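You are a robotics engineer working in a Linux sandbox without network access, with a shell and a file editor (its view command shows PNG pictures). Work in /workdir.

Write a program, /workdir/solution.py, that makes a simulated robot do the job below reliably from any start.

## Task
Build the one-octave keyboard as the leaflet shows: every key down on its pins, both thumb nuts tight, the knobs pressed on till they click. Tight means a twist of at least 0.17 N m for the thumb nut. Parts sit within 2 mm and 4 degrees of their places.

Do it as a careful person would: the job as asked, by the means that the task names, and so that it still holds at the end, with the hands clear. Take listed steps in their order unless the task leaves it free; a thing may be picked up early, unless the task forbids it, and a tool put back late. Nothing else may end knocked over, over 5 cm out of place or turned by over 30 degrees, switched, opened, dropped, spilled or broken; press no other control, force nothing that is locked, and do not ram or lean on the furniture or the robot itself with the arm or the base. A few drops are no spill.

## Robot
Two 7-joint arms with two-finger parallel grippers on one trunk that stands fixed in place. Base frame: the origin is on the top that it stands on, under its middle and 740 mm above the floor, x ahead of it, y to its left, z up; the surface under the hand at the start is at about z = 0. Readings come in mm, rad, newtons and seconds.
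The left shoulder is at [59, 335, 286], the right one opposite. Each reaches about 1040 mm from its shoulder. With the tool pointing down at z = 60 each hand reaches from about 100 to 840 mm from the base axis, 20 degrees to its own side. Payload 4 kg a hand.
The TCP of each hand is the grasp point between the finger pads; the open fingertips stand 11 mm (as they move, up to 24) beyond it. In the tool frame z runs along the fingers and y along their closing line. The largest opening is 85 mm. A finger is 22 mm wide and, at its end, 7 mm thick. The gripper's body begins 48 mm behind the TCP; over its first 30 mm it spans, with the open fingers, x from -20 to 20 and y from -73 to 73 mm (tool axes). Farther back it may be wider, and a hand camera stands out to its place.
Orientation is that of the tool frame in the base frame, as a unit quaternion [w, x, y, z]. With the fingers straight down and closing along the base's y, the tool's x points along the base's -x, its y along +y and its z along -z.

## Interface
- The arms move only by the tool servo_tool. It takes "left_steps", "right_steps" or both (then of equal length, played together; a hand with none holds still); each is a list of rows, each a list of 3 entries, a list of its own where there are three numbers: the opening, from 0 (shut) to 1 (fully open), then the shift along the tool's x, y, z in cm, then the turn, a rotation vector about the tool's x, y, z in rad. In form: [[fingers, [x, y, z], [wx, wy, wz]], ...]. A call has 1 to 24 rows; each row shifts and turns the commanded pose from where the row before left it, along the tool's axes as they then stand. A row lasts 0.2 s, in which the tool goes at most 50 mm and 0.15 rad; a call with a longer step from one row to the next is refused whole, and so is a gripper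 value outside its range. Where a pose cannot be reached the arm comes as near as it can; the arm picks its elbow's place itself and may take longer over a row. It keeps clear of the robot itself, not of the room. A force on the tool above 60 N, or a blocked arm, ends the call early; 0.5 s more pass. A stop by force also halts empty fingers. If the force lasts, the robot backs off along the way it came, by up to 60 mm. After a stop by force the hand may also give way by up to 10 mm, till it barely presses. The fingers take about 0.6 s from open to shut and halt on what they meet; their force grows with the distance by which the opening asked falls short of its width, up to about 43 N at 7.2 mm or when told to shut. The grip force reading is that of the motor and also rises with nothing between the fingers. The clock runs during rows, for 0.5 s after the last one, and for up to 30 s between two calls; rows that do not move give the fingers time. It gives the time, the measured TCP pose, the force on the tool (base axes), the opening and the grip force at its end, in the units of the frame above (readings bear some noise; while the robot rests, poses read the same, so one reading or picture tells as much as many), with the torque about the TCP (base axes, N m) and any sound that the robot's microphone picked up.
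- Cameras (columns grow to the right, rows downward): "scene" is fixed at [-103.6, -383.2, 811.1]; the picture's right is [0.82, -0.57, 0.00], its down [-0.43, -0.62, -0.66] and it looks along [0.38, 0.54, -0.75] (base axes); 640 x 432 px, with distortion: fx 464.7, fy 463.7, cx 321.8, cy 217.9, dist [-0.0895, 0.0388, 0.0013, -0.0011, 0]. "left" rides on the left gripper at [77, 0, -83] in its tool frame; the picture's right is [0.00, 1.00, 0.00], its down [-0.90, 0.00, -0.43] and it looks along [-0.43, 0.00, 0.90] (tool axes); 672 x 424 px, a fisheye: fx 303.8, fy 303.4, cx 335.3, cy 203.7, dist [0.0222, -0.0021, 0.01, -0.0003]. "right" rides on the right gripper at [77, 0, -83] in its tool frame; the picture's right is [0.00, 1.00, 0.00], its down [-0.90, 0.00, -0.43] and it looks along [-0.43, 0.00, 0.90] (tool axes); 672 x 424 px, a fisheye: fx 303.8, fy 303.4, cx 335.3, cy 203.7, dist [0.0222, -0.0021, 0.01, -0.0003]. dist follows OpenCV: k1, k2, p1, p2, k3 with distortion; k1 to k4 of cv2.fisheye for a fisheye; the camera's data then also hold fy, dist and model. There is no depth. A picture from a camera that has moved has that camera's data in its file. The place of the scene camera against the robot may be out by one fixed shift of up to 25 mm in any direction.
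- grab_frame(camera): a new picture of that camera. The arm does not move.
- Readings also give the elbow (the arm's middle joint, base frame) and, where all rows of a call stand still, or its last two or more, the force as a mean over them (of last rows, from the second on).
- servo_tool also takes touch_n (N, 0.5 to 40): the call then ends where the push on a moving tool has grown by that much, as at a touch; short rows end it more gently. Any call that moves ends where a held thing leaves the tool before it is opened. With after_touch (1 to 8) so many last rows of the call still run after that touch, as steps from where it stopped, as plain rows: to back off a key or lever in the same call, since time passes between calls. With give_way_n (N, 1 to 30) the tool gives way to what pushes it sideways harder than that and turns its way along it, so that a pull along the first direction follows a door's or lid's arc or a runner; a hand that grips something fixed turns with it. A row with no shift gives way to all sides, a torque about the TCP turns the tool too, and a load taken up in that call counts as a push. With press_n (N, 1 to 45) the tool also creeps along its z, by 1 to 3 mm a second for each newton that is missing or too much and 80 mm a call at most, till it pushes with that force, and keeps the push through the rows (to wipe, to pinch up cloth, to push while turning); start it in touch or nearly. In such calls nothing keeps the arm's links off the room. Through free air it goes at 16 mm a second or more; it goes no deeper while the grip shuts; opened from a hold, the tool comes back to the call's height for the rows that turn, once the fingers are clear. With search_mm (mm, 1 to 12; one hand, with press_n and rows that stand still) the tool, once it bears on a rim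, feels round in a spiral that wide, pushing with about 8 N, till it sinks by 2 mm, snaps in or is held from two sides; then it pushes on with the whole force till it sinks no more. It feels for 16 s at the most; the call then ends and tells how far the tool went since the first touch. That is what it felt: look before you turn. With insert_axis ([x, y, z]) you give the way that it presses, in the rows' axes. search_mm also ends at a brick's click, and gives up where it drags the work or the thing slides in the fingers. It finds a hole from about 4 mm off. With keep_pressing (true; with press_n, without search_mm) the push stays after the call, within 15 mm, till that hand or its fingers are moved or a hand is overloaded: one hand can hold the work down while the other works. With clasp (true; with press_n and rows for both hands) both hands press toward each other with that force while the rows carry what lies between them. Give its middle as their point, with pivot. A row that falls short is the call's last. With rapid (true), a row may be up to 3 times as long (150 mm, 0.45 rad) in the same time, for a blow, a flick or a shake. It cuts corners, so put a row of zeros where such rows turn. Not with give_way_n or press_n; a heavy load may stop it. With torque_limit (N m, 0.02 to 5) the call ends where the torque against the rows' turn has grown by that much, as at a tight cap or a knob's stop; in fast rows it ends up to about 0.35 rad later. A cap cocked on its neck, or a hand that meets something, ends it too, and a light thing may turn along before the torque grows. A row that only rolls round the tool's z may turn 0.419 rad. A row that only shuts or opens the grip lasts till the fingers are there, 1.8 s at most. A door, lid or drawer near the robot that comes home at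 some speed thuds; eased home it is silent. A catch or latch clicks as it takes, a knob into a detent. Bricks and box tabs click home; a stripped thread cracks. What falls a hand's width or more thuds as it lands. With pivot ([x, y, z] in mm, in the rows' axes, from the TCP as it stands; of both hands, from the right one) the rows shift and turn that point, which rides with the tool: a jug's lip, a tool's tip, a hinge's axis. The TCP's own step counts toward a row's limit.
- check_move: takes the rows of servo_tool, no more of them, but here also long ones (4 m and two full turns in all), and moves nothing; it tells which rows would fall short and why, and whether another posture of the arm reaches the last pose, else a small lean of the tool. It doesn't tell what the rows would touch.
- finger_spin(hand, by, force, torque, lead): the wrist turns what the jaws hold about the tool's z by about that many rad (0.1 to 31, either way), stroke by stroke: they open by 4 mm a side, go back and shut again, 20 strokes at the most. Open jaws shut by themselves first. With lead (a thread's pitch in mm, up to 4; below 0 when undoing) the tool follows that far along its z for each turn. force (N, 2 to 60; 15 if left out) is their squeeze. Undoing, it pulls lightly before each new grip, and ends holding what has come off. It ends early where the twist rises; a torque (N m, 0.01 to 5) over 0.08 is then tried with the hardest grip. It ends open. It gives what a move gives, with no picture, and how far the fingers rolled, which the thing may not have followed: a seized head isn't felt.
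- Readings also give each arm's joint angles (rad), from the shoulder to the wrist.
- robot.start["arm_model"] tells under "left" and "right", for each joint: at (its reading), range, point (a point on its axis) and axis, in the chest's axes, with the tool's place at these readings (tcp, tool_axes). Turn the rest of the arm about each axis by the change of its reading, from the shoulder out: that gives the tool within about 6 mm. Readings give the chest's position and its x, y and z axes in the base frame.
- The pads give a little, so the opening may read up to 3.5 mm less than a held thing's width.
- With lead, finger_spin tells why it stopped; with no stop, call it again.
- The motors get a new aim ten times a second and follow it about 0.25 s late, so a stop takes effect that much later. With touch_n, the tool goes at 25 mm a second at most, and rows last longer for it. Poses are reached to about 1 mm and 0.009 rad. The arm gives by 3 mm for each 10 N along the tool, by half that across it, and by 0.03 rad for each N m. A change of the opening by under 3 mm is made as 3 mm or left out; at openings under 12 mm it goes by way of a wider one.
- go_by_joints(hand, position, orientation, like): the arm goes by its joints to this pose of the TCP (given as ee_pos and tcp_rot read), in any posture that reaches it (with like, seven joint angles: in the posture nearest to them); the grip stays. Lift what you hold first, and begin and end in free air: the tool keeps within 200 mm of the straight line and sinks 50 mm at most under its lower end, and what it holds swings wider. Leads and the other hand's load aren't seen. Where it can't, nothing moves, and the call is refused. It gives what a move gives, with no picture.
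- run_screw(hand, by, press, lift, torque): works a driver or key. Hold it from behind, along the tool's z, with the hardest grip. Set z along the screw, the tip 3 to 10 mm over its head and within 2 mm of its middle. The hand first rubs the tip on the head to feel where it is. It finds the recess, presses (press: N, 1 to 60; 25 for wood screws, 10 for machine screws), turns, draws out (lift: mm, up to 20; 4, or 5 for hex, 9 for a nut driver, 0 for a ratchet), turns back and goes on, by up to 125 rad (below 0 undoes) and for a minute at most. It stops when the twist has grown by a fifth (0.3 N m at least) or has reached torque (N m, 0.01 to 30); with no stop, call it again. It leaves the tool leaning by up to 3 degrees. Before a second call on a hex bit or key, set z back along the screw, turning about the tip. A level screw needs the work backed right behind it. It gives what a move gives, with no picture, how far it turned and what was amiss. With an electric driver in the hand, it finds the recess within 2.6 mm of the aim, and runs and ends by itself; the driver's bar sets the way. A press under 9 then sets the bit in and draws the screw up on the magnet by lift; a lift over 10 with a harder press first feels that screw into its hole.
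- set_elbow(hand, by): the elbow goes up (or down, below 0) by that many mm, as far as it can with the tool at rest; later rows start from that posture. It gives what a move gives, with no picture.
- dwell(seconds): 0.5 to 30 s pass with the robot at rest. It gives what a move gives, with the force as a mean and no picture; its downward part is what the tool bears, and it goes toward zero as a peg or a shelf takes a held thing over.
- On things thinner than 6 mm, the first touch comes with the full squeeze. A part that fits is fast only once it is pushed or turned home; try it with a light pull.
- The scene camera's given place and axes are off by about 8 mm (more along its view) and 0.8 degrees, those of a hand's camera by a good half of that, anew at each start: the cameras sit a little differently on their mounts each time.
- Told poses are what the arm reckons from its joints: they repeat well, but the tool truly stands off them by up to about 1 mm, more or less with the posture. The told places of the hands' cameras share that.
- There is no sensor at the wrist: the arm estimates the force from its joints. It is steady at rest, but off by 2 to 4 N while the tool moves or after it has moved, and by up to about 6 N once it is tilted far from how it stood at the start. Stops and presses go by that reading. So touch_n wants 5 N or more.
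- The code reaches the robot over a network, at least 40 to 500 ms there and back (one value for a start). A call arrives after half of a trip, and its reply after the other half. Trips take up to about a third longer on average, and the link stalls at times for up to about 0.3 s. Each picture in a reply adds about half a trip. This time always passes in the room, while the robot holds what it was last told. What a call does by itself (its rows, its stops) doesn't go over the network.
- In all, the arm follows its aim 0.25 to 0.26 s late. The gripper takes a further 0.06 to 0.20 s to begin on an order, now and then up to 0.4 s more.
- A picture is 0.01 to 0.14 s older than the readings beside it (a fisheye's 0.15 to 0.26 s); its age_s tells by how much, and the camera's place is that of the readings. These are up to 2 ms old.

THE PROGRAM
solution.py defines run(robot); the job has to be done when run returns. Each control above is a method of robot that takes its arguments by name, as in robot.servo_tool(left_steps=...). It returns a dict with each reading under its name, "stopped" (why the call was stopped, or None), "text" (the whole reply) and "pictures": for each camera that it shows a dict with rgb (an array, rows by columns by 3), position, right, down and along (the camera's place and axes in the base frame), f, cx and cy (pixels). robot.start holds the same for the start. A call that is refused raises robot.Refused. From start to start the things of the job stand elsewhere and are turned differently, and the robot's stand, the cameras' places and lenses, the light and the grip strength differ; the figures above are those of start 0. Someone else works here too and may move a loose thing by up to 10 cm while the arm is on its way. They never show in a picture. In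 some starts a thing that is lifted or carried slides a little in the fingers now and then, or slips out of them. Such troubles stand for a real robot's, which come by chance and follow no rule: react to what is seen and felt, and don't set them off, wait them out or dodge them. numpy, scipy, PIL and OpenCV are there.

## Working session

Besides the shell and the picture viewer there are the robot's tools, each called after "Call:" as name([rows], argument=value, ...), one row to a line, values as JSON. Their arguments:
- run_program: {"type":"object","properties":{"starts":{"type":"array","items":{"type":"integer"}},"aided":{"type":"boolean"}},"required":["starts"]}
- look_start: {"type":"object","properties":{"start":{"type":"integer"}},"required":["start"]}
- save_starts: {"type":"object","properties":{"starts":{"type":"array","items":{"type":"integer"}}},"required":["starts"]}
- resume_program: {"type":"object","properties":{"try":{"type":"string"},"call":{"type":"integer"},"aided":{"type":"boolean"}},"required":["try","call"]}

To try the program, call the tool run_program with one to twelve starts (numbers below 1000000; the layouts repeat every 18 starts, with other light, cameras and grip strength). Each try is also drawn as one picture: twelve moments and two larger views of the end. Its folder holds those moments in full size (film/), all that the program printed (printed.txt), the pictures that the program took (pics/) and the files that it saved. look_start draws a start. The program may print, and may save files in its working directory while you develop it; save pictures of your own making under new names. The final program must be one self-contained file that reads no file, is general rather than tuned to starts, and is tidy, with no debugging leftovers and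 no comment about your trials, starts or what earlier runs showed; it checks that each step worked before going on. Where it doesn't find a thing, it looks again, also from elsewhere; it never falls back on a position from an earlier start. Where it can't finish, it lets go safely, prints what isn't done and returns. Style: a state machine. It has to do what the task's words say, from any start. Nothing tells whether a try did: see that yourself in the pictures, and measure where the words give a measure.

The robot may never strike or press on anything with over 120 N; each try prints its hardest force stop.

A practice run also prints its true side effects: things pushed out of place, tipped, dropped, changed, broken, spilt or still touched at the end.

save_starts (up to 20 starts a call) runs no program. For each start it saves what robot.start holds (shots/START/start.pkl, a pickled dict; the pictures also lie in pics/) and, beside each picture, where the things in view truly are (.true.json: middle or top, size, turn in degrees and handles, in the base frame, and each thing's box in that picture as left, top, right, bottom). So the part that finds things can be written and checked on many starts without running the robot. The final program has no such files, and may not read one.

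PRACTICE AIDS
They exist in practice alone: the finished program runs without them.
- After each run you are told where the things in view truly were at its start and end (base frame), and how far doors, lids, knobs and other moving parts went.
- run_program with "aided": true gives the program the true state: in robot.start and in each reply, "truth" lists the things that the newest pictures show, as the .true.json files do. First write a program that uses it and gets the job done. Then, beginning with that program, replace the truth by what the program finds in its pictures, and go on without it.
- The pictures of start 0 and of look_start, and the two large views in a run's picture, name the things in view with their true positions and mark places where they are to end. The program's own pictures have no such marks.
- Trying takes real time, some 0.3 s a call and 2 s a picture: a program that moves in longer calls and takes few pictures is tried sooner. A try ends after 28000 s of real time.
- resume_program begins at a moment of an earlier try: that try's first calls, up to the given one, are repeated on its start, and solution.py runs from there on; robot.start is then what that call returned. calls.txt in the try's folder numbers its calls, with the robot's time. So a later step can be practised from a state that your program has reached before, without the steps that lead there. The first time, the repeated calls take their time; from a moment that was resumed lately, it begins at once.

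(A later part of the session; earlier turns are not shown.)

```bash
cd /workdir && cat src/e_arm.py src/g_plan.py
```

```text
# ---------------------------------------------------------------- arms

FINGERS_DOWN = np.diag([-1.0, 1.0, -1.0])
FULL_OPENING = 85.0
WRIST_LENGTH = 309.5
NEAREST, FARTHEST = 250.0, 725.0    # how near and far from its shoulder a wrist can be


def hand_pose(x, y, z, yaw=0.0, pitch=0.0):
    """Fingers down with the camera looking toward yaw; pitch swings the fingers that way."""
    return Pose((x, y, z), rot((0, 0, yaw)) @ rot((0, -pitch, 0)) @ FINGERS_DOWN)


def heading(tool):
    return math.atan2(-tool.R[0, 1], tool.R[1, 1])


def lean(tool):
    return rotvec(rot((0, 0, -heading(tool))) @ tool.R @ FINGERS_DOWN)


def efforts(path):
    """How many rows each step of a path needs."""
    steps = np.array([a.twist_to(b) for a, b in zip(path, path[1:])])
    return np.maximum(norm(steps[:, :3]) / 45, norm(steps[:, 3:]) / 0.138)


class Arm:
    """One arm with its gripper and camera. Every move is reckoned from the measured pose."""

    def __init__(self, robot, side):
        self.robot, self.side = robot, side
        self.sign = 1 if side == "left" else -1
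        self.shoulder = vec(60, 330 * self.sign, 286)
        self.mount, self.calibrated = CAMERA_MOUNT, False
        self.opening = FULL_OPENING
        self.sounds = ""
        self.read(robot.start)

    def read(self, reply):
        w, x, y, z = reply[self.side + "_tcp_rot"]
        self.tool = Pose(reply[self.side + "_ee_pos"], Rotation.from_quat((x, y, z, w)).as_matrix())
        self.gap = reply[self.side + "_finger_gap"]
        self.force = np.array(reply[self.side + "_contact_force"])
        self.joints = reply[self.side + "_joint angles"]
        self.sounds += " ".join(line for line in reply["text"].split("\n") if line.startswith("heard"))

    def polar(self, point):
        x, y = point[:2] - self.shoulder[:2]
        return math.hypot(x, y), math.atan2(y, x)

    def span(self, tool):
        return norm(tool((0, 0, -WRIST_LENGTH)) - self.shoulder)

    def swing(self, tool, near=2.9):
        """How far the wrist is wound from looking straight away from the shoulder; it can go about one turn."""
        return near + wrap(self.sign * (heading(tool) - self.polar(tool.p)[1]) - near)

    def winding(self):
        return self.swing(self.tool, math.pi - 0.15 - self.joints[6] - self.joints[4] * math.cos(self.joints[5]))

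    def within_reach(self, tool, nearest=NEAREST + 6, farthest=FARTHEST - 6):
        """The pose, shifted away from the shoulder or toward it as far as the arm needs."""
        out = unit(np.r_[tool.p[:2] - self.shoulder[:2], 0])
        wrist = tool((0, 0, -WRIST_LENGTH)) - self.shoulder
        span = min(max(norm(wrist), nearest), farthest)
        along = wrist @ out
        if span == norm(wrist) or along ** 2 + span ** 2 < wrist @ wrist:
            return tool
        return tool.shifted(out * (math.sqrt(along ** 2 + span ** 2 - wrist @ wrist) - along))

    def leg(self, start, goal, swing, goal_swing):
        """Poses a row apart along the straight way, bent where it would pass too near the shoulder."""
        (r0, a0), (r1, a1) = self.polar(start.p), self.polar(goal.p)
        leans, spans = (lean(start), lean(goal)), (self.span(start), self.span(goal))
        arc = max(min(abs(a1 - a0), 3.0), 1e-6)

        def at(t):
            inverse = (math.sin((1 - t) * arc) / r0 + math.sin(t * arc) / r1) / math.sin(arc)
            radius, azimuth = max(1 / inverse, min(r0, r1, 200) - 1), a0 + (a1 - a0) * t
            yaw = azimuth + self.sign * (swing + (goal_swing - swing) * t)
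            place = self.shoulder[:2] + radius * vec(math.cos(azimuth), math.sin(azimuth))
            pose = Pose((*place, start.p[2] + (goal.p[2] - start.p[2]) * t),
                        rot((0, 0, yaw)) @ rot(leans[0] + (leans[1] - leans[0]) * t) @ FINGERS_DOWN)
            return self.within_reach(pose, min(NEAREST + 6, *spans) - 0.5, max(FARTHEST - 6, *spans) + 0.5)
        times = np.linspace(0, 1, 5 + int(norm(goal.p - start.p) / 15 + abs(goal_swing - swing) * 10))
        effort = np.r_[0, np.cumsum(efforts([at(t) for t in times]) + 1e-6)]
        marks = np.linspace(0, effort[-1], math.ceil(effort[-1]) + 1)[1:-1]
        return [at(t) for t in np.interp(marks, effort, times)] + [goal]

    def path(self, stops, swing, goal_swing, turn_at):
        """Poses from stop to stop; the wrist winds to its new swing after the stop with that number."""
        swings = [self.swing(pose, swing if i <= turn_at else goal_swing) for i, pose in enumerate(stops)]
        return [pose for i in range(len(stops) - 1) if stops[i] is not stops[i + 1]
                for pose in self.leg(stops[i], stops[i + 1], swings[i], swings[i + 1])]

    def rows(self, path):
        steps = [a.twist_to(b) for a, b in zip([self.tool] + path, path)]
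        return [[self.opening / FULL_OPENING, (step[:3] / 10).tolist(), step[3:].tolist()] for step in steps]

    def can_follow(self, path):
        """Asks the robot whether the whole path is in reach."""
        path = [self.tool] + path
        while len(path) > 25:
            bends = [norm(a.p + c.p - 2 * b.p) + norm(a.p - c.p) / 8 + 30 * norm(a.twist_to(c)[3:])
                     for a, b, c in zip(path, path[1:], path[2:])]
            del path[1 + int(np.argmin(bends))]
        try:
            return "short" not in self.robot.check_move(**{self.side + "_steps": self.rows(path[1:])})["text"]
        except self.robot.Refused:
            return False

    def follow(self, path, rest=0, stride=49.5, **options):
        """True if the path was run to its end."""
        fine = []
        for start, goal in zip([self.tool] + path, path):
            step = start.twist_to(goal)
            count = math.ceil(max(norm(step[:3]) / stride, norm(step[3:]) / 0.149, 1e-9))
            fine += [start.nudged(step * k / count) for k in range(1, count + 1)]
        rows = self.rows(fine + fine[-1:] * rest)
        for first in range(0, len(rows), 24):
            reply = self.robot.servo_tool(**{self.side + "_steps": rows[first:first + 24]}, **options)
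            self.read(reply)
            if reply["stopped"] or "out of reach" in reply["text"]:
                return False
        return True

    def move(self, goal, rest=1, **options):
        """A short, straight move."""
        return self.follow([goal], rest, **options)

    def settle(self, goal, **options):
        """The same, made good if the arm ends beside its aim."""
        for _ in range(3):
            if not self.move(goal, **options):
                return False
            miss = goal.twist_to(self.tool)
            if norm((self.tool.p - goal.p)[:2]) < 0.35 and abs(miss[2]) < 0.8 and norm(miss[3:]) < 0.005:
                break
        return True

    def set_opening(self, opening):
        self.opening = min(max(float(opening), 0.0), FULL_OPENING)
        self.move(self.tool, rest=0)

    def feel_for_hole(self):
        """Lets what is held feel its way round on the rim that it stands on."""
        self.read(self.robot.servo_tool(**{self.side + "_steps": self.rows([self.tool] * 3)}, press_n=8, search_mm=3.5,
                                        insert_axis=(-self.tool.R[2]).tolist()))

    def spin(self, torque):
        """Screws on what is between the fingers. Tells how far they rolled, and why they stopped if they did."""
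        reply = self.robot.finger_spin(hand=self.side, by=20, force=15, torque=torque, lead=THREAD_PITCH)
        self.read(reply)
        self.opening = self.gap
        told = dict(re.findall(r"^([a-z ]+): (.*)$", reply["text"], re.MULTILINE))
        return float(told.get("fingers rolled", 0)), told.get("stopped", "")

    def look(self):
        picture = self.robot.grab_frame(camera=self.side)["pictures"][self.side]
        return View(picture, self.tool, self.mount, self.gap)

    def straighten(self):
        """Brings the joints back to their usual posture; the hand ends where it was."""
        x, y, z, w = Rotation.from_matrix(self.tool.R).as_quat()
        like = [-self.sign * self.polar(self.tool.p)[1], 0.2, 0, 1.8, 0, 1.2, 2.9 - self.swing(self.tool)]
        self.read(self.robot.go_by_joints(hand=self.side, position=self.tool.p.tolist(), orientation=[w, x, y, z],
                                          like=like))

    def facing(self, radius, azimuth, z, swing, pitch=0.0):
        """A pose given from the shoulder; the azimuth counts toward the arm's own side."""
        x, y = self.shoulder[:2] + radius * vec(math.cos(azimuth), math.sin(self.sign * azimuth))
        return hand_pose(x, y, z, self.sign * (azimuth + swing), pitch)


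# ---------------------------------------------------------------- planning

PITCHES = (0, 0.25, -0.25, 0.5, -0.5, 0.75, -0.75)
ROLLS = (0.2, -0.2, 0.36, -0.36)
STEEPEST = 1.1
LOOK_HEIGHT, HOVER_HEIGHT = 55.0, 5.0
MIDDLE_OF_TABLE = vec(300, 0, 0)


def lattice(low, high, spacing):
    axes = [np.linspace(a, b, 1 + math.ceil((b - a) / spacing)) for a, b in zip(low, high)]
    return np.stack(np.meshgrid(*axes), -1).reshape(-1, 3)


@lru_cache
def hand_points(gap):
    """Points (tool frame) that fill the gripper, its camera and the wrist."""
    spacings = (7, 9, 18, 24) * 2
    parts = [lattice(low + 1, high - 1, spacing) for (low, high), spacing in zip(hand_blocks(gap), spacings)]
    wrist = lattice((-45, -45, -WRIST_LENGTH), (45, 45, -130), 30)
    return np.vstack(parts + [lattice((40, -25, -125), (102, 25, -72), 25), wrist[norm(wrist[:, :2]) < 50]])


def pinch(x, y, low, yaw, pitch, gap):
    """The tool pose that has the fingertips around this spot and no lower than low."""
    tool = hand_pose(0, 0, 0, yaw, pitch)
    corner = tool((11 * np.sign(pitch), 0, tip_reach(gap)))
    spot = tool((8 * np.sign(pitch), 0, tip_reach(gap)))
    return tool.shifted((x - spot[0], y - spot[1], low - corner[2]))


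def depth_in(shape, pose, points):
    """How deep each point lies in the shape; negative outside."""
    local = pose.inv()(points)[:, None]
    return np.minimum(local - shape.blocks[:, 0], shape.blocks[:, 1] - local).min(2).max(1)


class Room:
    """What stands on the table: a map of heights for unknown things, and the shapes of the known."""

    def __init__(self, heights=None):
        self.heights = height_map([]) if heights is None else heights
        self.widened = cv2.dilate(self.heights, disc(24))

    def crowding(self, points, known):
        """Grows with every point that lies in something, and a little with every one that comes near."""
        cost = sum(weight * (ramp(heights - points[:, 2], -2, 15) * (heights > 0)).sum()
                   for heights, weight in ((on_map(self.heights, points), 0.15), (on_map(self.widened, points), 0.03)))
        for shape, pose in known:
            half = np.ptp(shape.blocks, axis=(0, 1)) / 2
            middle = pose(shape.blocks.min(axis=(0, 1)) + half)
            near = (abs(points - middle) < abs(pose.R) @ half + 5).all(1)
            if near.any():
                depth = depth_in(shape, pose, points[near])
                cost += 0.5 * (depth > 0).sum() + 0.05 * ramp(depth, -4, 0).sum()
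        return cost

    def free_spots(self, known, near, count=8):
        """Places on the table with much room around them, toward the middle between the arms."""
        room = CELL * cv2.distanceTransform((self.heights + height_map(known) == 0).astype(np.uint8), cv2.DIST_L2, 5)
        worth = np.minimum(room, 110) - 0.05 * norm(GROUND - near) - 0.15 * norm(GROUND - MIDDLE_OF_TABLE)
        spots = []
        for _ in range(count):
            spots.append(GROUND.reshape(-1, 3)[worth.argmax()])
            worth[norm(GROUND - spots[-1]) < 80] = -math.inf
        return spots


def plan_route(arm, room, known, goal, goal_swing, body, height):
    """The least crowded way up, across and down for a body of points in the tool's frame."""
    start, swings = arm.tool, (arm.winding(), goal_swing)

    def attempt(level, leave, arrive):
        lifted = [arm.within_reach(pose.raised(level - pose.p[2])) if pose.p[2] < level - 3 else pose
                  for pose in (start, goal)]
        aside = [pose if shift is None else arm.within_reach(pose.shifted(shift))
                 for pose, shift in zip(lifted, (leave, arrive))]
        across = arm.path([lifted[0], *aside, lifted[1]], *swings, 1)
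        crowding = room.crowding(np.vstack([pose(body) for pose in across]) - (0, 0, 12), known)
        path = (arm.path([start, lifted[0]], swings[0], swings[0], 0) + across
                + arm.path([lifted[1], goal], swings[1], swings[1], 0))
        return crowding + 0.03 * len(path) + 0.004 * (level - height), crowding, (level, leave, arrive), path
    shifts = [reach * vec(math.cos(a), math.sin(a), 0) for reach in (70, 150) for a in (2.2, math.pi, -2.2)]
    best = attempt(height, None, None)
    for which, choices in ((0, height + vec(20, 40, 70, 110)), (1, shifts), (2, shifts), (0, height + vec(0, 20, 40, 70))):
        if best[1] > 0.05:
            tries = [attempt(*best[2][:which], choice, *best[2][which + 1:]) for choice in choices]
            best = min([best] + tries, key=lambda option: option[0])
    return best[3]


def strain(arm, tool):
    """How near a pose comes to the arm's limits; infinite beyond them."""
    span, swing = arm.span(tool), arm.swing(tool)
    if not (NEAREST < span < FARTHEST and -0.05 < swing < 5.85) or arm.polar(tool.p)[0] < 115:
        return math.inf
    return ramp(span, NEAREST + 25, NEAREST) + ramp(span, FARTHEST - 30, FARTHEST) + 1.5 * ramp(abs(swing - 2.9), 2.5, 2.95)


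def pointing_down(tool, gap):
    """Whether the hand is not too far tilted, and clear of the table."""
    return (tool.R[2, 2] < -math.cos(STEEPEST) and abs(tool.R[2, 1]) < 0.5
            and tool(hand_points(gap))[:, 2].min() > 1.2)


@dataclass(eq=False)
class Grasp:
    """One way to take a thing to its seat, or to another place on the table."""
    arm: Arm
    thing: Thing
    grip: Pose          # the tool in the thing's frame while it is held
    take: Pose          # the same before the fingers have closed and set the thing straight
    width: float
    opening: float
    cost: float
    seat: Pose = None       # in the case's frame
    release: float = 0.0    # how high over the seat the fingers have to let go
    rest: Pose = None       # on the table


def grips_from_above(kind):
    """Grips of an upright part with their widths and costs."""
    yaws = np.arange(12) * math.pi / 6 if kind.round else vec(0, math.pi) + (1 - kind.across) * math.pi / 2
    for (rank, (x, y, low, width)), yaw, pitch in product(enumerate(kind.holds), yaws, PITCHES):
        yield pinch(x, y, low, yaw, pitch, width), width, 0.3 * rank + (30 if kind is PANEL_KIND else 4) * abs(pitch)


def grips_from_all_sides(kind):
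    spins = np.arange(12) * math.pi / 12 if kind.round else (0,)
    for (rank, (axis, spot, width)), spin, way in product(enumerate(kind.pinches), spins, (-1, 1)):
        closing = way * np.eye(3)[axis]
        for angle, depth in product(np.arange(24) * math.pi / 12, (7, 3)):
            along = rot(angle * closing) @ np.roll(closing, 1)
            tool = Pose(spot - (tip_reach(width) - depth) * along, np.c_[np.cross(closing, along), closing, along])
            yield Pose.flat(0, 0, 0, spin) @ tool, width, 0.05 * rank + 0.2 * (7 - depth)


def grasps(arm, thing, room, known):
    """The ways in which the arm can take the thing. Beside something tall, the hand leans away from it."""
    kind, upright = thing.kind, thing.turns == 0
    known = known if upright else known + [(kind.shape, thing.pose)]

    def grasp(grip, width, cost, roll):
        tip = Pose(grip((0, 0, tip_reach(width) - 3)))
        take = tip @ Pose(R=rot(roll * unit(np.cross(Z, grip.R[:, 1])))) @ tip.inv() @ grip
        tool = thing.pose @ take
        cost += 5 * abs(roll) + strain(arm, tool)
        cost += 8 * sum(norm(take.twist_to(other) * (1, 1, 1, 40, 40, 40)) < 6 for other in thing.shunned)
        if cost < math.inf and pointing_down(tool, width):
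            openings = [(min(width + spare + round(10 * abs(roll)), FULL_OPENING), toll) for spare, toll in ((14, 0), (8, 0.4))]
            crowding, opening = min((room.crowding(tool(hand_points(gap)), known) + toll, gap) for gap, toll in openings)
            return Grasp(arm, thing, grip, take, width, opening, cost + crowding * (1 + len(thing.shunned)))
    grips = list(grips_from_above(kind) if upright else grips_from_all_sides(kind))
    ways = [way for grip in grips if (way := grasp(*grip, 0))]
    if upright and kind.across == 0 and min((way.cost for way in ways), default=9) > 1.5:
        ways += [way for grip in grips for roll in ROLLS if (way := grasp(*grip, roll))]
    return ways


def seatings(grasp, seat, built, case, room, known):
    """The grasp with each way to set its thing on the seat (case frame)."""
    arm, kind = grasp.arm, grasp.thing.kind
    if grasp.thing.turns or (kind is NUT_KIND and norm(lean(grasp.grip)) > 0.01):
        return
    for turn in np.arange(8) * math.pi / 4 if kind.round else (0,):
        turned = seat @ Pose.flat(0, 0, 0, turn)
        tool = case @ turned @ grasp.grip
        cost = strain(arm, tool) + 0.1 * abs(arm.swing(tool) - arm.swing(grasp.thing.pose @ grasp.grip))
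        if cost < math.inf:
            points = tool(hand_points(grasp.width + 4))
            low = points[points[:, 2] < 75]
            clear = [lift for lift in np.arange(0, kind.caught - 1, 1.0)
                     if max(depth_in(shape, case, low + (0, 0, lift)).max() for shape in (built, PINS)) < 0.3]
            if clear:
                cost += 0.05 * clear[0] + room.crowding(points + (0, 0, clear[0]), known)
                yield replace(grasp, seat=turned, release=clear[0], cost=grasp.cost + cost)


def stagings(grasp, spots, room, known):
    """The grasp with each way to set its thing down on a free spot, nearer to upright than it lies now."""
    arm, thing, kind = grasp.arm, grasp.thing, grasp.thing.kind
    spin = rot((0, 0, -math.atan2(grasp.grip.R[1, 1], grasp.grip.R[0, 1]) * kind.round))
    body = cargo_points(kind, grasp.grip.inv(), grasp.opening)
    for rest, turns in zip(RESTS, kind.turns):
        lying = Pose(Z * kind.drop(rest) - rest @ kind.middle * (1, 1, 0), rest @ spin)
        if turns < max(thing.turns + 0.6 * thing.propped, 0.1) and pointing_down(lying @ grasp.grip, grasp.width):
            for spot, yaw in product(spots, np.arange(8) * math.pi / 4):
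                goal = Pose.flat(*spot, yaw) @ lying
                tool = goal @ grasp.grip
                cost = strain(arm, tool) + 0.1 * abs(arm.swing(tool) - arm.swing(thing.pose @ grasp.grip))
                if cost < math.inf:
                    cost += 4 * turns + 0.002 * norm(goal.p - thing.pose.p) + room.crowding(tool(body), known)
                    yield replace(grasp, rest=goal, cost=grasp.cost + cost)


def awkwardness(arms, case):
    """How hard it is for the arms to reach all the seats of a case that stands so."""
    def toil(step):
        grips = [(case @ step.seat @ grip, cost) for grip, _, cost in grips_from_above(step.kind)
                 if step.kind is not NUT_KIND or cost == 0]
        return min(min(cost + strain(arm, tool) for arm in arms for tool, cost in grips), 100)
    return sum(map(toil, STEPS))


def cargo_points(kind, held, gap):
    """The hand with what it holds."""
    return np.vstack([hand_points(gap)] + [held(lattice(low, high, 12)) for low, high in kind.shape.blocks])
```

```bash
cd /workdir && cat src/f_find.py
```

```text
# ---------------------------------------------------------------- finding things on the table

CELL, MAP_LOW, MAP_HIGH = 2.0, vec(-60, -840), vec(780, 840)
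GROUND = np.stack(np.meshgrid(*map(np.arange, MAP_LOW, MAP_HIGH, (CELL, CELL)), 0), -1)[:, :, 0]
TABLE_TINT = (0.08, -0.36)


def on_map(cells, points):
    """What a map of the table holds under the points."""
    index = np.clip((points[..., :2] - MAP_LOW) / CELL, 0, vec(*GROUND.shape[1::-1]) - 1).astype(int)
    return cells[index[..., 1], index[..., 0]]


def height_map(known):
    """How high the known shapes stand on each cell."""
    heights = np.zeros(GROUND.shape[:2], np.float32)
    boxes = [pose(list(product(*block.T))) for shape, pose in known for block in shape.blocks]
    for corners in sorted(boxes, key=lambda corners: corners[:, 2].max()):
        outline = cv2.convexHull(np.round((corners[:, :2] - MAP_LOW) / CELL).astype(np.int32))
        cv2.fillConvexPoly(heights, outline, float(corners[:, 2].max()))
    return heights


def ramp(value, start, end):
    return np.clip((value - start) / (end - start), 0, 1)


def disc(width):
    cells = 2 * round(width / CELL / 2) + 1
    return cv2.getStructuringElement(cv2.MORPH_ELLIPSE, (cells, cells))


def rectangle(x0, y0, x1, y1):
    return np.array([(x0, y0), (x1, y0), (x1, y1), (x0, y1)], float)


def circle(radius):
    angles = np.arange(24) * math.pi / 12
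    return radius * np.c_[np.cos(angles), np.sin(angles)]


# How much a spot looks like a colour, from how much redder, bluer and brighter it is than the table.
COLOURS = {
    "white": lambda r, b, l: ramp(l, 0.12, 0.4) * ramp(np.hypot(r, b), 0.5, 0.3),
    "black": lambda r, b, l: ramp(l, -0.25, -1.2) * ramp(np.hypot(r, b), 0.4, 0.2),
    "green": lambda r, b, l: ramp(r, -0.08, -0.22) * ramp(b, 0.3, 0.1),
    "red": lambda r, b, l: ramp(r, 0.3, 0.6) * ramp(b, -0.5, -0.3),
    "yellow": lambda r, b, l: ramp(b, -0.3, -0.7) * ramp(r, 0.65, 0.45),
    "orange": lambda r, b, l: ramp(r, 0.15, 0.45) * ramp(b, 0.0, -0.3),
}


def even_patches(tones, usable, width):
    """Numbers the patches of even tone that are at least so wide; 0 is no patch."""
    rough = cv2.morphologyEx(cv2.GaussianBlur(tones, (0, 0), 1), cv2.MORPH_GRADIENT, disc(6)).max(2)
    even = cv2.morphologyEx((usable & (rough < 0.12)).astype(np.uint8), cv2.MORPH_OPEN, disc(width))
    return cv2.connectedComponents(even)[1]


def touching(patches, spots):
    return np.isin(patches, patches[spots]) & (patches > 0)


def spread(tones, where):
    """Fills a map smoothly from the given cells."""
    sums = np.dstack([tones * where[..., None], where]).astype(np.float32)
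    small = cv2.resize(sums, None, fx=0.25, fy=0.25, interpolation=cv2.INTER_AREA)
    sums = sum(cv2.GaussianBlur(small, (0, 0), width) / width ** 2 for width in (1.5, 5, 15, 45)) + 1e-12
    return cv2.resize(sums[..., :3] / sums[..., 3:], tones.shape[1::-1])


class TopView:
    """Pictures laid over each other as if seen from straight above."""

    def __init__(self, views):
        self.views = views
        self.layers = {}
        tones, seen = self.fused(0)
        self.patches = even_patches(tones, seen & (norm(tones[..., :2] - TABLE_TINT) < 0.25), 16)
        wide = cv2.erode((self.patches > 0).astype(np.uint8), disc(48), borderValue=0) > 0
        self.table = spread(tones, touching(self.patches, wide))

    def fused(self, z):
        """The tones of whatever lies at this height, and where the pictures show any."""
        if z not in self.layers:
            points, total, weights = GROUND + z * Z, 0, 1e-9
            for view in self.views:
                tones = view.sample(view.project(points), view.tones)
                weight = (tones[..., 3:] * unit(points - view.camera.p)[..., 2:] ** 6).astype(np.float32)
                total, weights = total + weight * tones[..., :3], weights + weight
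            self.layers[z] = total / weights, weights[..., 0] > 0.03
        return self.layers[z]

    def colour(self, name, z):
        tones, seen = self.fused(z)
        return (COLOURS[name](*cv2.split(tones - self.table)) * seen).astype(np.float32)

    def search(self, pattern, turns, least):
        """Poses of the spots that look like the pattern, best first.

        A pattern lists a colour, a height, the outlines that have it and the width of a rim that has not.
        """
        maps = [self.colour(name, z) for name, z, _, _ in pattern]
        half = int(max(norm(outline).max() + rim for _, _, outlines, rim in pattern for outline in outlines) / CELL) + 2
        best, best_yaw = np.zeros((2, *maps[0].shape), np.float32)
        for yaw in np.arange(turns) * 2 * math.pi / turns:
            score = 0
            for layer, (_, _, outlines, rim) in zip(maps, pattern):
                fine = np.zeros((4 * (2 * half + 1),) * 2, np.uint8)
                for outline in outlines:
                    corners = 4 * (outline @ rot((0, 0, yaw))[:2, :2].T / CELL + half) + 1.5
                    cv2.fillPoly(fine, [np.round(corners * 16).astype(np.int32)], 255, shift=4)
                inside = cv2.resize(fine, None, fx=0.25, fy=0.25, interpolation=cv2.INTER_AREA) / np.float32(255)
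                around = cv2.dilate(inside, disc(2 * rim)) - inside
                score += cv2.filter2D(layer, -1, inside / inside.sum() - around / around.sum(),
                                      borderType=cv2.BORDER_CONSTANT) / len(pattern)
            best_yaw[score > best] = yaw
            best = np.maximum(best, score)
        peaks = (best == cv2.dilate(best, disc(20))) & (best > least)
        order = np.argsort(-best[peaks])
        return [Pose.flat(*place, yaw) for place, yaw in zip(GROUND[peaks][order], best_yaw[peaks][order])]

    def clutter(self, known):
        """How high unknown things may stand on each cell: up to where a picture shows bare table behind."""
        parts = (height_map(known) > 0).astype(np.uint8)
        distance = CELL * cv2.distanceTransform(1 - parts, cv2.DIST_L2, 5)
        table = touching(self.patches, (distance > 12) & (distance < 30)) & (distance > 12)
        expected, masks = spread(self.fused(0)[0], table), []
        for view in self.views:
            tones = view.sample(view.project(GROUND), view.tones)
            off = tones[..., :3] - expected
            alike = (tones[..., 3] > 0.99) & (norm(off[..., :2]) < 0.13) & (off[..., 2] > -0.5) & (off[..., 2] < 0.25)
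            patches = even_patches(tones[..., :3], alike, 6)
            bare = touching(patches, (table | (distance < 20)) & (abs(off[..., 2]) < 0.15))
            masks.append(cv2.dilate(bare.astype(np.uint8), disc(6)))
        heights, hidden = np.zeros(parts.shape, np.float32), distance > 14
        for z in range(0, 300, 10):
            for view, mask in zip(self.views, masks):
                scale = 1 - z / view.camera.p[2]
                if scale > 0.2:
                    shift = (1 - scale) * (view.camera.p[:2] - MAP_LOW) / CELL
                    hidden &= cv2.warpAffine(mask, np.c_[np.eye(2) * scale, shift], parts.shape[::-1]) == 0
            heights[hidden] = z + 10
        return cv2.morphologyEx(heights, cv2.MORPH_OPEN, disc(16))


@dataclass(eq=False)
class Thing:
    """A loose part and where it lies."""
    kind: Kind
    pose: Pose
    merit: float = 1.0
    shunned: list = field(default_factory=list)     # grips that met something

    def resembles(self, other):
        change = self.pose.twist_to(other.pose)
        return self.kind is other.kind and norm(change[:3]) < 5 and norm(change[3:]) < 0.15

    @property
    def turns(self):
        """How far it is from upright."""
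        return self.kind.turns[np.argmax([rest[2] @ self.pose.R[2] for rest in RESTS])]

    @property
    def propped(self):
        """Whether it leans or lies on something else."""
        up = self.pose.R[2]
        level = max(abs(up[2]), norm(up[:2])) if self.kind.round else abs(up).max()
        return level < math.cos(0.1) or self.pose.p[2] - self.kind.drop(self.pose.R) > 6 + 17 * (self.kind is PANEL_KIND)


HALF_TURN = Pose.flat(0, 0, 0, math.pi)
LEAST_MERIT = 0.25
# the kinds that one pattern finds, the pattern, its least score and the height that they lie at
FAMILIES = [([PANEL_KIND], [("green", 23, [rectangle(-111, -29, 111, 29)], 12)], 0.5, 17),
            (WHITE_KINDS, [("white", 16, [rectangle(-8, -64, 8, 64)], 10)], 0.35, 0),
            ([NUT_KIND], [("yellow", 16, [circle(11.8)], 8)], 0.45, 0),
            ([KNOB_KIND], [("white", 16, [circle(6.5)], 6), ("orange", 16, [circle(11)], 8)], 0.22, 0),
            ([BLACK_KIND], [("black", 23, [rectangle(-7, -39, 7, 39)], 16)], 0.25, 0)]


def case_pattern(placed):
    """The case from above, with the steps that are done."""
    keys = [step.seat.p[0] for step in placed if step.kind in WHITE_KINDS]
    bare = max(keys) + PITCH / 2 if keys else -94
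    covered = any(step.kind is PANEL_KIND for step in placed)
    pattern = [("green", 47, [rectangle(-111, 26, 111, 84)], 12) if covered else
               ("black", 40, [rectangle(-94, 49, 94, 83)], 12)]
    if keys:
        pattern.append(("white", 33, [rectangle(-94, -82, bare, -37)], 12))
    if bare < 60:
        for colour, stripes in (("red", ((-70, -50), (-30, -14), (26, 46))), ("green", ((-83, -70), (-50, -30), (-14, 26)))):
            pattern.append((colour, 16, [rectangle(bare, front, 94, rear) for front, rear in stripes], 12))
    return pattern


def best_views(views, point, count=5):
    seeing = [view for view in views if view.inside(view.project(point), 20) and not view.behind_hand(point[None])[0]]
    return sorted(seeing, key=lambda view: norm(view.camera.p - point))[:count]


def covers(shape, pose, points, margin=0.0):
    """Which points lie over the shape or within a margin of it."""
    local = pose.inv()(points)[..., None, :2]
    return ((local > shape.blocks[:, 0, :2] - margin) & (local < shape.blocks[:, 1, :2] + margin)).all(-1).any(-1)


def identify(views, kinds, guess, others):
    """Each of the kinds, each way round, fitted upright near the guess; best first."""
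    doubt = vec(4, 4, 0, 0, 0, 0 if kinds[0].round else 10 / max(kinds[0].size))
    options = []
    for kind in kinds:
        for start in (guess,) if kind.round else (guess, guess @ HALF_TURN):
            start = scan_shape(views, kind.shape, start, doubt, others, 800 // len(kinds))
            fit = fit_shape(views, kind.shape, start, (2, 2, 0.7, 0.002, 0.002, 0.04), (4, 3, 2), others)
            options.append(Thing(kind, fit.pose, merit(views, kind.shape, fit.pose, others)))
    return sorted(options, key=lambda thing: -thing.merit)


def refit(views, thing, others):
    """The thing as the pictures show it, if it has not moved far."""
    shape = thing.kind.shape
    start = scan_shape(views, shape, thing.pose, (1.5, 1.5, 1.5, 0.01, 0.01, 0.01), others, 200)
    pose = fit_shape(views, shape, start, (1.5, 1.5, 1.5, 0.03, 0.03, 0.03), (4, 3, 2), others).pose
    return replace(thing, pose=pose, merit=merit(views, shape, pose, others))


def find_things(top, wanted, fixed):
    """The loose parts of the wanted kinds; fixed lists the shapes and poses of what else is known."""
    things = []
    for kinds, pattern, least, z in FAMILIES:
        count = sum(kind in kinds for kind in wanted)
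        known, found = fixed + [(thing.kind.shape, thing.pose) for thing in things], []
        hits = top.search(pattern, 1 if kinds[0].round else 90, least) if count else []
        hits = [hit.raised(z) for hit in hits if not any(covers(shape, pose, hit.p, 5) for shape, pose in known)]
        for guess in hits[:2 * count + 8]:
            views = best_views(top.views, guess.p)
            if len(views) > 1 and sum(thing.merit > 0.45 for thing in found) < count:
                found.append(identify(views, kinds, guess, known)[0])
                found.sort(key=lambda thing: -thing.merit)
                found = [thing for i, thing in enumerate(found) if thing.merit > LEAST_MERIT
                         and not any(covers(other.kind.shape, other.pose, thing.pose.p, 5) for other in found[:i])]
        things += found[:count]
    return things


class Clues:
    """Where a picture shows a colour, and edges of each direction that the known shapes do not explain."""

    def __init__(self, view, colour, table, known):
        self.view = view
        tones, self.clear = view.tones[..., :3], view.tones[..., 3]
        self.colour = cv2.GaussianBlur(COLOURS[colour](*cv2.split(tones - table)).astype(np.float32), (0, 0), 1.5)
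        smooth = cv2.GaussianBlur(np.sqrt(view.image + 8), (0, 0), 0.8)
        across, down = (cv2.Sobel(smooth, -1, *order) / 8 for order in ((1, 0), (0, 1)))
        self.edges = np.zeros((8, *self.clear.shape), np.float32)
        for k, angle in enumerate(np.arange(8) * math.pi / 8):
            c, s = math.cos(angle), math.sin(angle)
            self.edges[k] = ramp(norm(c * down - s * across) - 1.5 * norm(c * across + s * down), 0.1, 0.5) * self.clear
        for shape, pose in known:
            match = match_edges(view, shape, pose, 2, [other for other in known if other[1] is not pose])
            for (x, y), normal in zip(match.found.round().astype(int), match.normals):
                for k in round(math.atan2(-normal[0], normal[1]) * 8 / math.pi) + np.arange(-1, 2):
                    cv2.circle(self.edges[k % 8], (int(x), int(y)), 3, 0, -1)
        self.reach = self.edges

    def widen(self, by):
        ring = cv2.getStructuringElement(cv2.MORPH_ELLIPSE, (2 * by + 1,) * 2)
        self.reach = np.array([cv2.GaussianBlur(cv2.dilate(layer, ring), (0, 0), 0.7 * by) for layer in self.edges])

    def at(self, points):
        height, width = self.clear.shape
        pixels = self.view.project(points)
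        column, row = np.moveaxis(np.clip(pixels + 0.5, 0, (width - 1, height - 1)).astype(int), -1, 0)
        return pixels, (row, column)

    def coloured(self, points):
        spots = self.at(points)[1]
        return self.colour[spots] * self.clear[spots], self.clear[spots]

    def outlined(self, rows, places, turns):
        """For many poses at once, how many of the edge points lie on edges and how many are in view."""
        sight = unit(np.einsum("nij,ni->nj", turns, self.view.camera.p - places))
        facing_a, facing_b = sight @ rows[:, 6:9].T, sight @ rows[:, 9:12].T
        shows = (facing_a * facing_b < 0) + 0.5 * (rows[:, 13] > 0) * (facing_a > 0.12) * (facing_b > 0.12)
        pixels, spots = self.at(rows[:, 0:3] @ turns.transpose(0, 2, 1) + places[:, None])
        way = self.at((rows[:, 0:3] + rows[:, 3:6]) @ turns.transpose(0, 2, 1) + places[:, None])[0] - pixels
        direction = np.round(np.arctan2(way[..., 1], way[..., 0]) * 8 / math.pi).astype(int) % 8
        weight = shows * self.clear[spots]
        return (weight * self.reach[(direction, *spots)]).sum(1), weight.sum(1)


def find_fallen(views, table, kind, near, radius, known):
    """A part that may lie any way up and on top of others: many random poses, of which the best breed on."""
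    random = np.random.default_rng(0)
    clues = [Clues(view, kind.colour, on_map(table, near.p), known) for view in views]
    taken = cv2.erode(height_map(known), disc(4))
    rows = kind.shape.edges[kind.shape.edges[:, 15] == 0] - np.r_[kind.middle, np.zeros(13)]
    core = np.linspace(-0.42, 0.42, 9)[:, None] * np.diag(kind.size)[np.argmax(kind.size)]
    thickness = min(kind.size)

    def share(parts, doubt):
        shown, count = np.sum(parts, 0)
        return shown / (count + doubt)

    def colour(points):
        free = ramp(points[..., 2] - on_map(taken, points), -4, 0)
        return share([clue.coloured(points + 0.3 * thickness * Z) for clue in clues], 0.5) * free - 0.5 * (1 - free)

    def score(places, turns):
        some = rows[random.permutation(len(rows))[:90]]
        return (0.5 * colour(core @ turns.transpose(0, 2, 1) + places[:, None]).mean(1)
                + share([clue.outlined(some, places, turns) for clue in clues], 20))

    def jolts(count, size):
        return Rotation.from_rotvec(random.normal(size=(count, 3)) * size).as_matrix()
    spots = random.uniform((-radius, -radius, 3), (radius, radius, 70), (200000, 3)) + near.p * (1, 1, 0)
    weight = np.maximum(colour(spots), 0) ** 3 * np.exp(-1.5 * (norm((spots - near.p)[:, :2]) / radius) ** 2) + 1e-9
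    count = 16000
    places = spots[random.choice(len(spots), count, p=weight / weight.sum())]
    turns = (jolts(count, random.choice((0.02, 0.2), (count, 1))) @ jolts(count, (0, 0, 9))
             @ np.array(RESTS)[random.choice(6, count, p=(0.2, 0.2, 0.02, 0.02, 0.36, 0.2))])
    places[:500], turns[:500] = near(kind.middle) + random.normal(size=(500, 3)) * 4, jolts(500, 0.05) @ near.R
    for widening, shift in ((4, 6), (4, 5), (3, 4), (3, 4), (2, 3), (2, 2), (2, 2), (1, 1.5), (1, 1), (1, 0)):
        for clue in clues:
            clue.widen(widening)
        places[:, 2] = np.maximum(places[:, 2], -(turns[:, 2] @ rows[:, :3].T).min(1))
        order = np.argsort(-score(places, turns))
        groups = np.c_[places[order, :2] // 16, turns[order, 2] // 1.01, turns[order, 0, 1] > 0].astype(int)
        best = order[np.sort(np.unique(groups, axis=0, return_index=True)[1])[:100 if shift else 6]]
        parents = np.repeat(best, 25 if shift else 1)
        size = shift * random.uniform(size=(len(parents), 1)) * (np.arange(len(parents))[:, None] % 25 > 0)
        places = places[parents] + random.normal(size=(len(parents), 3)) * size
        turns = turns[parents] @ jolts(len(parents), size / np.maximum(max(kind.size) / 2 - vec(*kind.size) / 2, 15))
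    found = [refit(views, Thing(kind, Pose(place - turn @ kind.middle, turn)), known) for place, turn in zip(places, turns)]
    leader = max(found, key=lambda thing: thing.merit).pose
    for rest, flip in product(RESTS, (Pose(), HALF_TURN)):
        twin = Pose(kind.middle) @ Pose(R=rest) @ flip @ Pose(-kind.middle)
        if kind.round or abs(twin.R[1, 1]) > 0.9:
            found.append(refit(views, refit(views, Thing(kind, leader @ twin), known), known))
    for thing in found:
        thing.merit *= ramp(colour(thing.pose(core + kind.middle)).mean(), -0.1, 0.2)
    return max(found, key=lambda thing: thing.merit + 0.03 * (thing.pose.R[2, 2] < -0.7))


def fit_held(view, kind, guess, tool):
    """Where a part is in the fingers. It can slide and turn between the pads, but not across them."""
    closing = abs(guess.R.T @ tool.R[:, 1])

    def doubt(slide, turn):
        return np.r_[0.3 + slide * (1 - closing) * (1, 1, 0.6), 0.003 + turn * closing]
    start = scan_shape([view], kind.shape, guess, doubt(3, 0.04) * (1, 1, 1, 1, 1, 0))
    wide = fit_shape([view], kind.shape, guess, doubt(5, 0.08), (4, 3, 2, 2), start=start)
    narrow = fit_shape([view], kind.shape, guess, doubt(0.8, 0.002 if kind.round else 0.012), (5, 3, 2, 2))
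    return wide if wide.support > narrow.support + 0.06 else narrow
```

```bash
cd /workdir && sed -n 1,260p src/h_job.py
```

```text
# ---------------------------------------------------------------- the job

SURVEY_HEIGHT, TRAVEL_HEIGHT, CARRY_HEIGHT = 300.0, 125.0, 42.0
SURVEY_STOPS = [(290, -1.15, 0.5), (470, -0.75, 0.6), (400, -0.15, 0.5), (420, 0.45, 0.4), (300, 1.0, 0.4)]
CLOSE_STOPS = [(1.0, 147), (2.6, 117), (4.2, 147)]
TOUCH, NUT_TORQUE, CARRY_STRIDE = 9, 0.25, 22
MOST_SETBACKS = 10


def note(*words):
    pass


class Job:
    """The state machine: each state does its work, checks it and returns the next state."""

    def __init__(self, robot):
        self.robot = robot
        self.arms = [Arm(robot, "left"), Arm(robot, "right")]
        self.parked = set()
        self.room, self.table, self.things, self.views = Room(), None, [], []
        self.case = self.first_case = None
        self.built, self.done = CASE, []
        self.grasp = self.path = None
        self.held = None        # the part's pose in the tool's frame
        self.lost = None        # where a part that has to be looked for was last
        self.home = False       # whether the part was felt or heard to go home
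        self.setbacks = self.surveys = self.shifts = self.tries = 0

    # ---- helpers

    @property
    def step(self):
        return STEPS[len(self.done)]

    @property
    def arm(self):
        return self.grasp.arm

    @property
    def ready_arms(self):
        return [arm for arm in self.arms if arm.calibrated]

    def loose(self, but=None):
        return [(thing.kind.shape, thing.pose) for thing in self.things if thing is not but]

    def visible(self, but=None):
        return self.loose(but) + [(self.built, self.case)]

    def obstacles(self, but=None):
        return [(TRUNK, Pose())] + ([] if self.case is None else self.visible(but) + [(PINS, self.case)])

    def setback(self, reason, state):
        print(f"{self.step.name}: {reason}")
        self.setbacks += 1
        return state if self.setbacks <= MOST_SETBACKS else self.finish

    def route(self, arm, goal, height, body=None, but=None):
        """A path that the arm can follow, or None."""
        body = hand_points(arm.opening) if body is None else body
        swing = arm.swing(goal)
        for goal_swing in (swing, swing + (2 * math.pi if swing < 2.9 else -2 * math.pi)):
            if -1.5 < goal_swing < 7.3:
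                path = plan_route(arm, self.room, self.obstacles(but), goal, goal_swing, body, height)
                if arm.can_follow(path):
                    return path
        return None

    def travel(self, arm, goal, height):
        path = self.route(arm, goal, height)
        self.parked.discard(arm)
        return path is not None and arm.follow(path, rest=2)

    def park(self, arm):
        if arm not in self.parked:
            swings = sorted((0.6, 1.8, 2.9, 4.0, 5.2), key=lambda swing: abs(swing - arm.winding()))
            if any(self.travel(arm, arm.facing(340, 1.2, SURVEY_HEIGHT, swing), 220) for swing in swings):
                if arm.joints[1] < -0.1 or abs(arm.joints[2]) > 0.9:
                    arm.straighten()
            self.parked.add(arm)

    def use(self, arm):
        """Gets the other arm out of the way."""
        self.park(self.arms[arm is self.arms[0]])

    def view_closely(self, arm, point, beyond):
        """Pictures of a spot from three sides, each from as low as there is room for."""
        self.use(arm)
        if arm.gap < FULL_OPENING - 5:
            self.travel(arm, arm.within_reach(arm.tool.raised(max(0, 160 - arm.tool.p[2]))), 0)
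        arm.opening, views = FULL_OPENING, []
        for swing, lowest in CLOSE_STOPS:
            yaw = arm.polar(point)[1] + arm.sign * swing
            x, y = point[:2] + beyond * vec(math.cos(yaw), math.sin(yaw))
            for z in lowest + vec(0, 40, 80, 130):
                goal = arm.within_reach(hand_pose(x, y, z, yaw))
                if self.room.crowding(goal.raised(-12)(hand_points(FULL_OPENING)), self.obstacles()) < 1:
                    if self.travel(arm, goal, 200 if norm(goal.p - arm.tool.p) > 150 else 0):
                        views.append(arm.look())
                    break
        return views

    def back_off(self):
        self.arm.move(self.arm.within_reach(self.arm.tool.backed(LOOK_HEIGHT)))

    def over_goal(self, height):
        """The tool's pose with the held part this high over where it is going."""
        goal = self.grasp.rest or self.case @ self.grasp.seat
        return goal.raised(height) @ self.held.inv()

    def bring(self, clearance):
        """Takes the held part to this height over where it is going."""
        arm, goal = self.arm, self.over_goal(clearance)
        body = cargo_points(self.grasp.thing.kind, self.held, self.grasp.width)
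        hanging = max(tool.p[2] - tool(body)[:, 2].min() for tool in (arm.tool, goal))
        height = max(CARRY_HEIGHT + hanging, goal.p[2] + 6, arm.tool.p[2] + 30)
        path = self.route(arm, goal.raised(6), height, body)
        return path is not None and arm.follow(path, stride=CARRY_STRIDE) and arm.move(goal, rest=2, touch_n=TOUCH)

    def lost_grip(self):
        return self.arm.gap < self.grasp.width - 4.5

    def mislay(self, thing, reason):
        self.things.remove(thing)
        self.lost = thing.pose
        return self.setback(reason, self.search)

    # ---- states that find things

    def start(self):
        for arm in self.arms[::-1]:
            if arm.joints[1] < -0.1 or abs(arm.joints[2]) > 1.1:
                self.park(arm)
        return self.survey

    def survey(self):
        self.views = []
        shift = (0, 0.2, -0.2)[self.surveys % 3]
        self.surveys += 1
        for arm in self.arms:
            self.use(arm)
            if arm.tool.p[2] < 200:
                self.travel(arm, arm.within_reach(arm.tool.raised(200 - arm.tool.p[2])), 0)
            arm.opening = FULL_OPENING
            for radius, azimuth, swing in SURVEY_STOPS[::arm.sign]:
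                if self.travel(arm, arm.facing(radius, azimuth + shift, SURVEY_HEIGHT, swing, -0.25), SURVEY_HEIGHT):
                    self.views.append((arm, arm.look()))
        return self.calibrate if self.case is None else self.take_stock

    def calibrate(self):
        for self.case in TopView([view for _, view in self.views]).search(case_pattern([]), 120, 0.2)[:2]:
            found = False
            for arm in self.arms[::-1]:
                views = self.view_closely(arm, self.case.p, 37)
                mount, case, support = calibrate(views, self.case) if len(views) > 1 else (None, None, 0)
                note(arm.side, "calibrated", support, case, mount)
                if support > 0.65:
                    arm.mount, arm.calibrated, self.case, found = mount, True, case, True
                    self.views += [(arm, view) for view in views]
            if found:
                self.first_case = self.first_case or self.case
                return self.take_stock
        self.case = None
        return self.setback("the case is not to be seen", self.survey)

    def take_stock(self):
        top = TopView([View(view.picture, view.tool, arm.mount, view.gap) for arm, view in self.views if arm.calibrated])
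        views = best_views(top.views, self.case.p)
        if merit(views, self.built, self.case) < LEAST_MERIT:
            guesses = [self.case] + top.search(case_pattern(self.done), 120, 0.2)[:3]
            fits = [fit_shape(best_views(top.views, guess.p) or views, self.built, guess, (5, 5, 0.5, 0.001, 0.001, 0.04))
                    for guess in guesses]
            self.case = max(fits, key=lambda fit: fit.support).pose
            note("case found again", self.case, [fit.support for fit in fits])
        wanted = [step.kind for step in STEPS[len(self.done):]]
        self.things = [thing for thing in self.things if (thing.turns or thing.propped)
                       and refit(best_views(top.views, thing.pose.p) or views, thing, []).merit > LEAST_MERIT]
        for thing in self.things:
            wanted.remove(thing.kind)
        self.things += find_things(top, wanted, self.visible())
        self.room, self.table = Room(top.clutter(self.visible())), top.table
        note("things", self.things)
        if not any(thing.kind is self.step.kind for thing in self.things):
            near = Pose(MIDDLE_OF_TABLE) if self.lost is None else self.lost
            self.lost = find_fallen(top.views, self.table, self.step.kind, near, 300 + 100 * self.setbacks, self.visible()).pose
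            return self.setback("not to be seen", self.search)
        if not self.done and self.shifts < 3 and awkwardness(self.ready_arms, self.case) > 60:
            return self.shift_case
        return self.choose

    def search(self):
        """Looks closely for a part that has fallen or been moved."""
        kind = self.step.kind
        arm = min(self.ready_arms, key=lambda arm: abs(arm.polar(self.lost.p)[0] - 430))
        views = self.view_closely(arm, self.lost.p, 10)
        if len(views) < 2:
            return self.survey
        self.things = [refit(views, thing, self.visible(thing)) if norm(thing.pose.p - self.lost.p) < 100 else thing
                       for thing in self.things]
        self.things = [thing for thing in self.things if thing.merit > LEAST_MERIT / 2]
        found = find_fallen(views, self.table, kind, self.lost, 140, self.visible())
        note("searched", found, found.turns, found.propped)
        if found.merit < LEAST_MERIT:
            return self.survey
        self.lost = None
        off = (self.case @ self.step.seat).inv() @ found.pose
        on_pins = norm(off.p[:2]) < 2 and off.p[2] < kind.caught and off.tilt < 0.15 and (kind.round or abs(off.yaw) < 0.07)
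        if on_pins and self.home and off.p[2] < 2:
            return self.accept
        if on_pins and self.grasp and self.grasp.seat and self.tries < 3:
            self.tries += 1
            self.use(self.arm)
            self.arm.opening = self.grasp.opening
            tool = self.case @ self.grasp.seat @ self.grasp.grip
            if self.travel(self.arm, tool.raised(30), TRAVEL_HEIGHT):
                if kind is not NUT_KIND:
                    return self.press
                if self.arm.settle(tool.raised(off.p[2] + 1), touch_n=TOUCH):
                    return self.tighten
                self.back_off()
        self.things.append(found)
        return self.choose

    def shift_case(self):
        """Slides the empty case a little if some of its seats are out of both arms' reach."""
        first, known = self.first_case, self.loose() + [(TRUNK, Pose())]
        body = lattice((-113, -88, 3), (113, 88, 23), 10)
        goals = [Pose.flat(*(first.p + way * vec(math.cos(angle), math.sin(angle), 0)), first.yaw + turn)
                 for way, angle, turn in product((25, 40), np.arange(12) * math.pi / 6, (0, 0.25, -0.25))]
        goal = min(goals, key=lambda goal: awkwardness(self.ready_arms, goal) + 5 * self.room.crowding(goal(body), known))
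        ways = [grasp for arm in self.ready_arms
                for grasp in grasps(arm, Thing(CASE_KIND, self.case), self.room, known + [(PINS, self.case)])]
        self.shifts += 1
        for self.grasp in sorted(ways, key=lambda way: way.cost + strain(way.arm, goal @ way.grip))[:8]:
            arm, take, put = self.arm, self.case @ self.grasp.grip, goal @ self.grasp.grip
            self.use(arm)
            arm.opening = self.grasp.width + 8
            path = self.route(arm, take.backed(LOOK_HEIGHT), TRAVEL_HEIGHT)
            note("shift", goal, self.grasp)
            if path and arm.can_follow(path + [take, put]):
                self.parked.discard(arm)
                gripped = arm.follow(path) and arm.settle(take.backed(20)) and arm.settle(take, touch_n=TOUCH)
                if gripped:
                    arm.set_opening(0)
                    arm.move(put, touch_n=20)
                    arm.set_opening(self.grasp.width + 6)
                self.back_off()
                if gripped:
                    self.case = self.grasp = None
                    return self.survey
        return self.choose

    # ---- states that fetch a part

    def cheapest(self, thing):
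        ways = [grasp for arm in self.ready_arms for grasp in grasps(arm, thing, self.room, self.obstacles(thing))]
        for grasp in ways:
            grasp.cost += 0.5 * (grasp.arm in self.parked)
```

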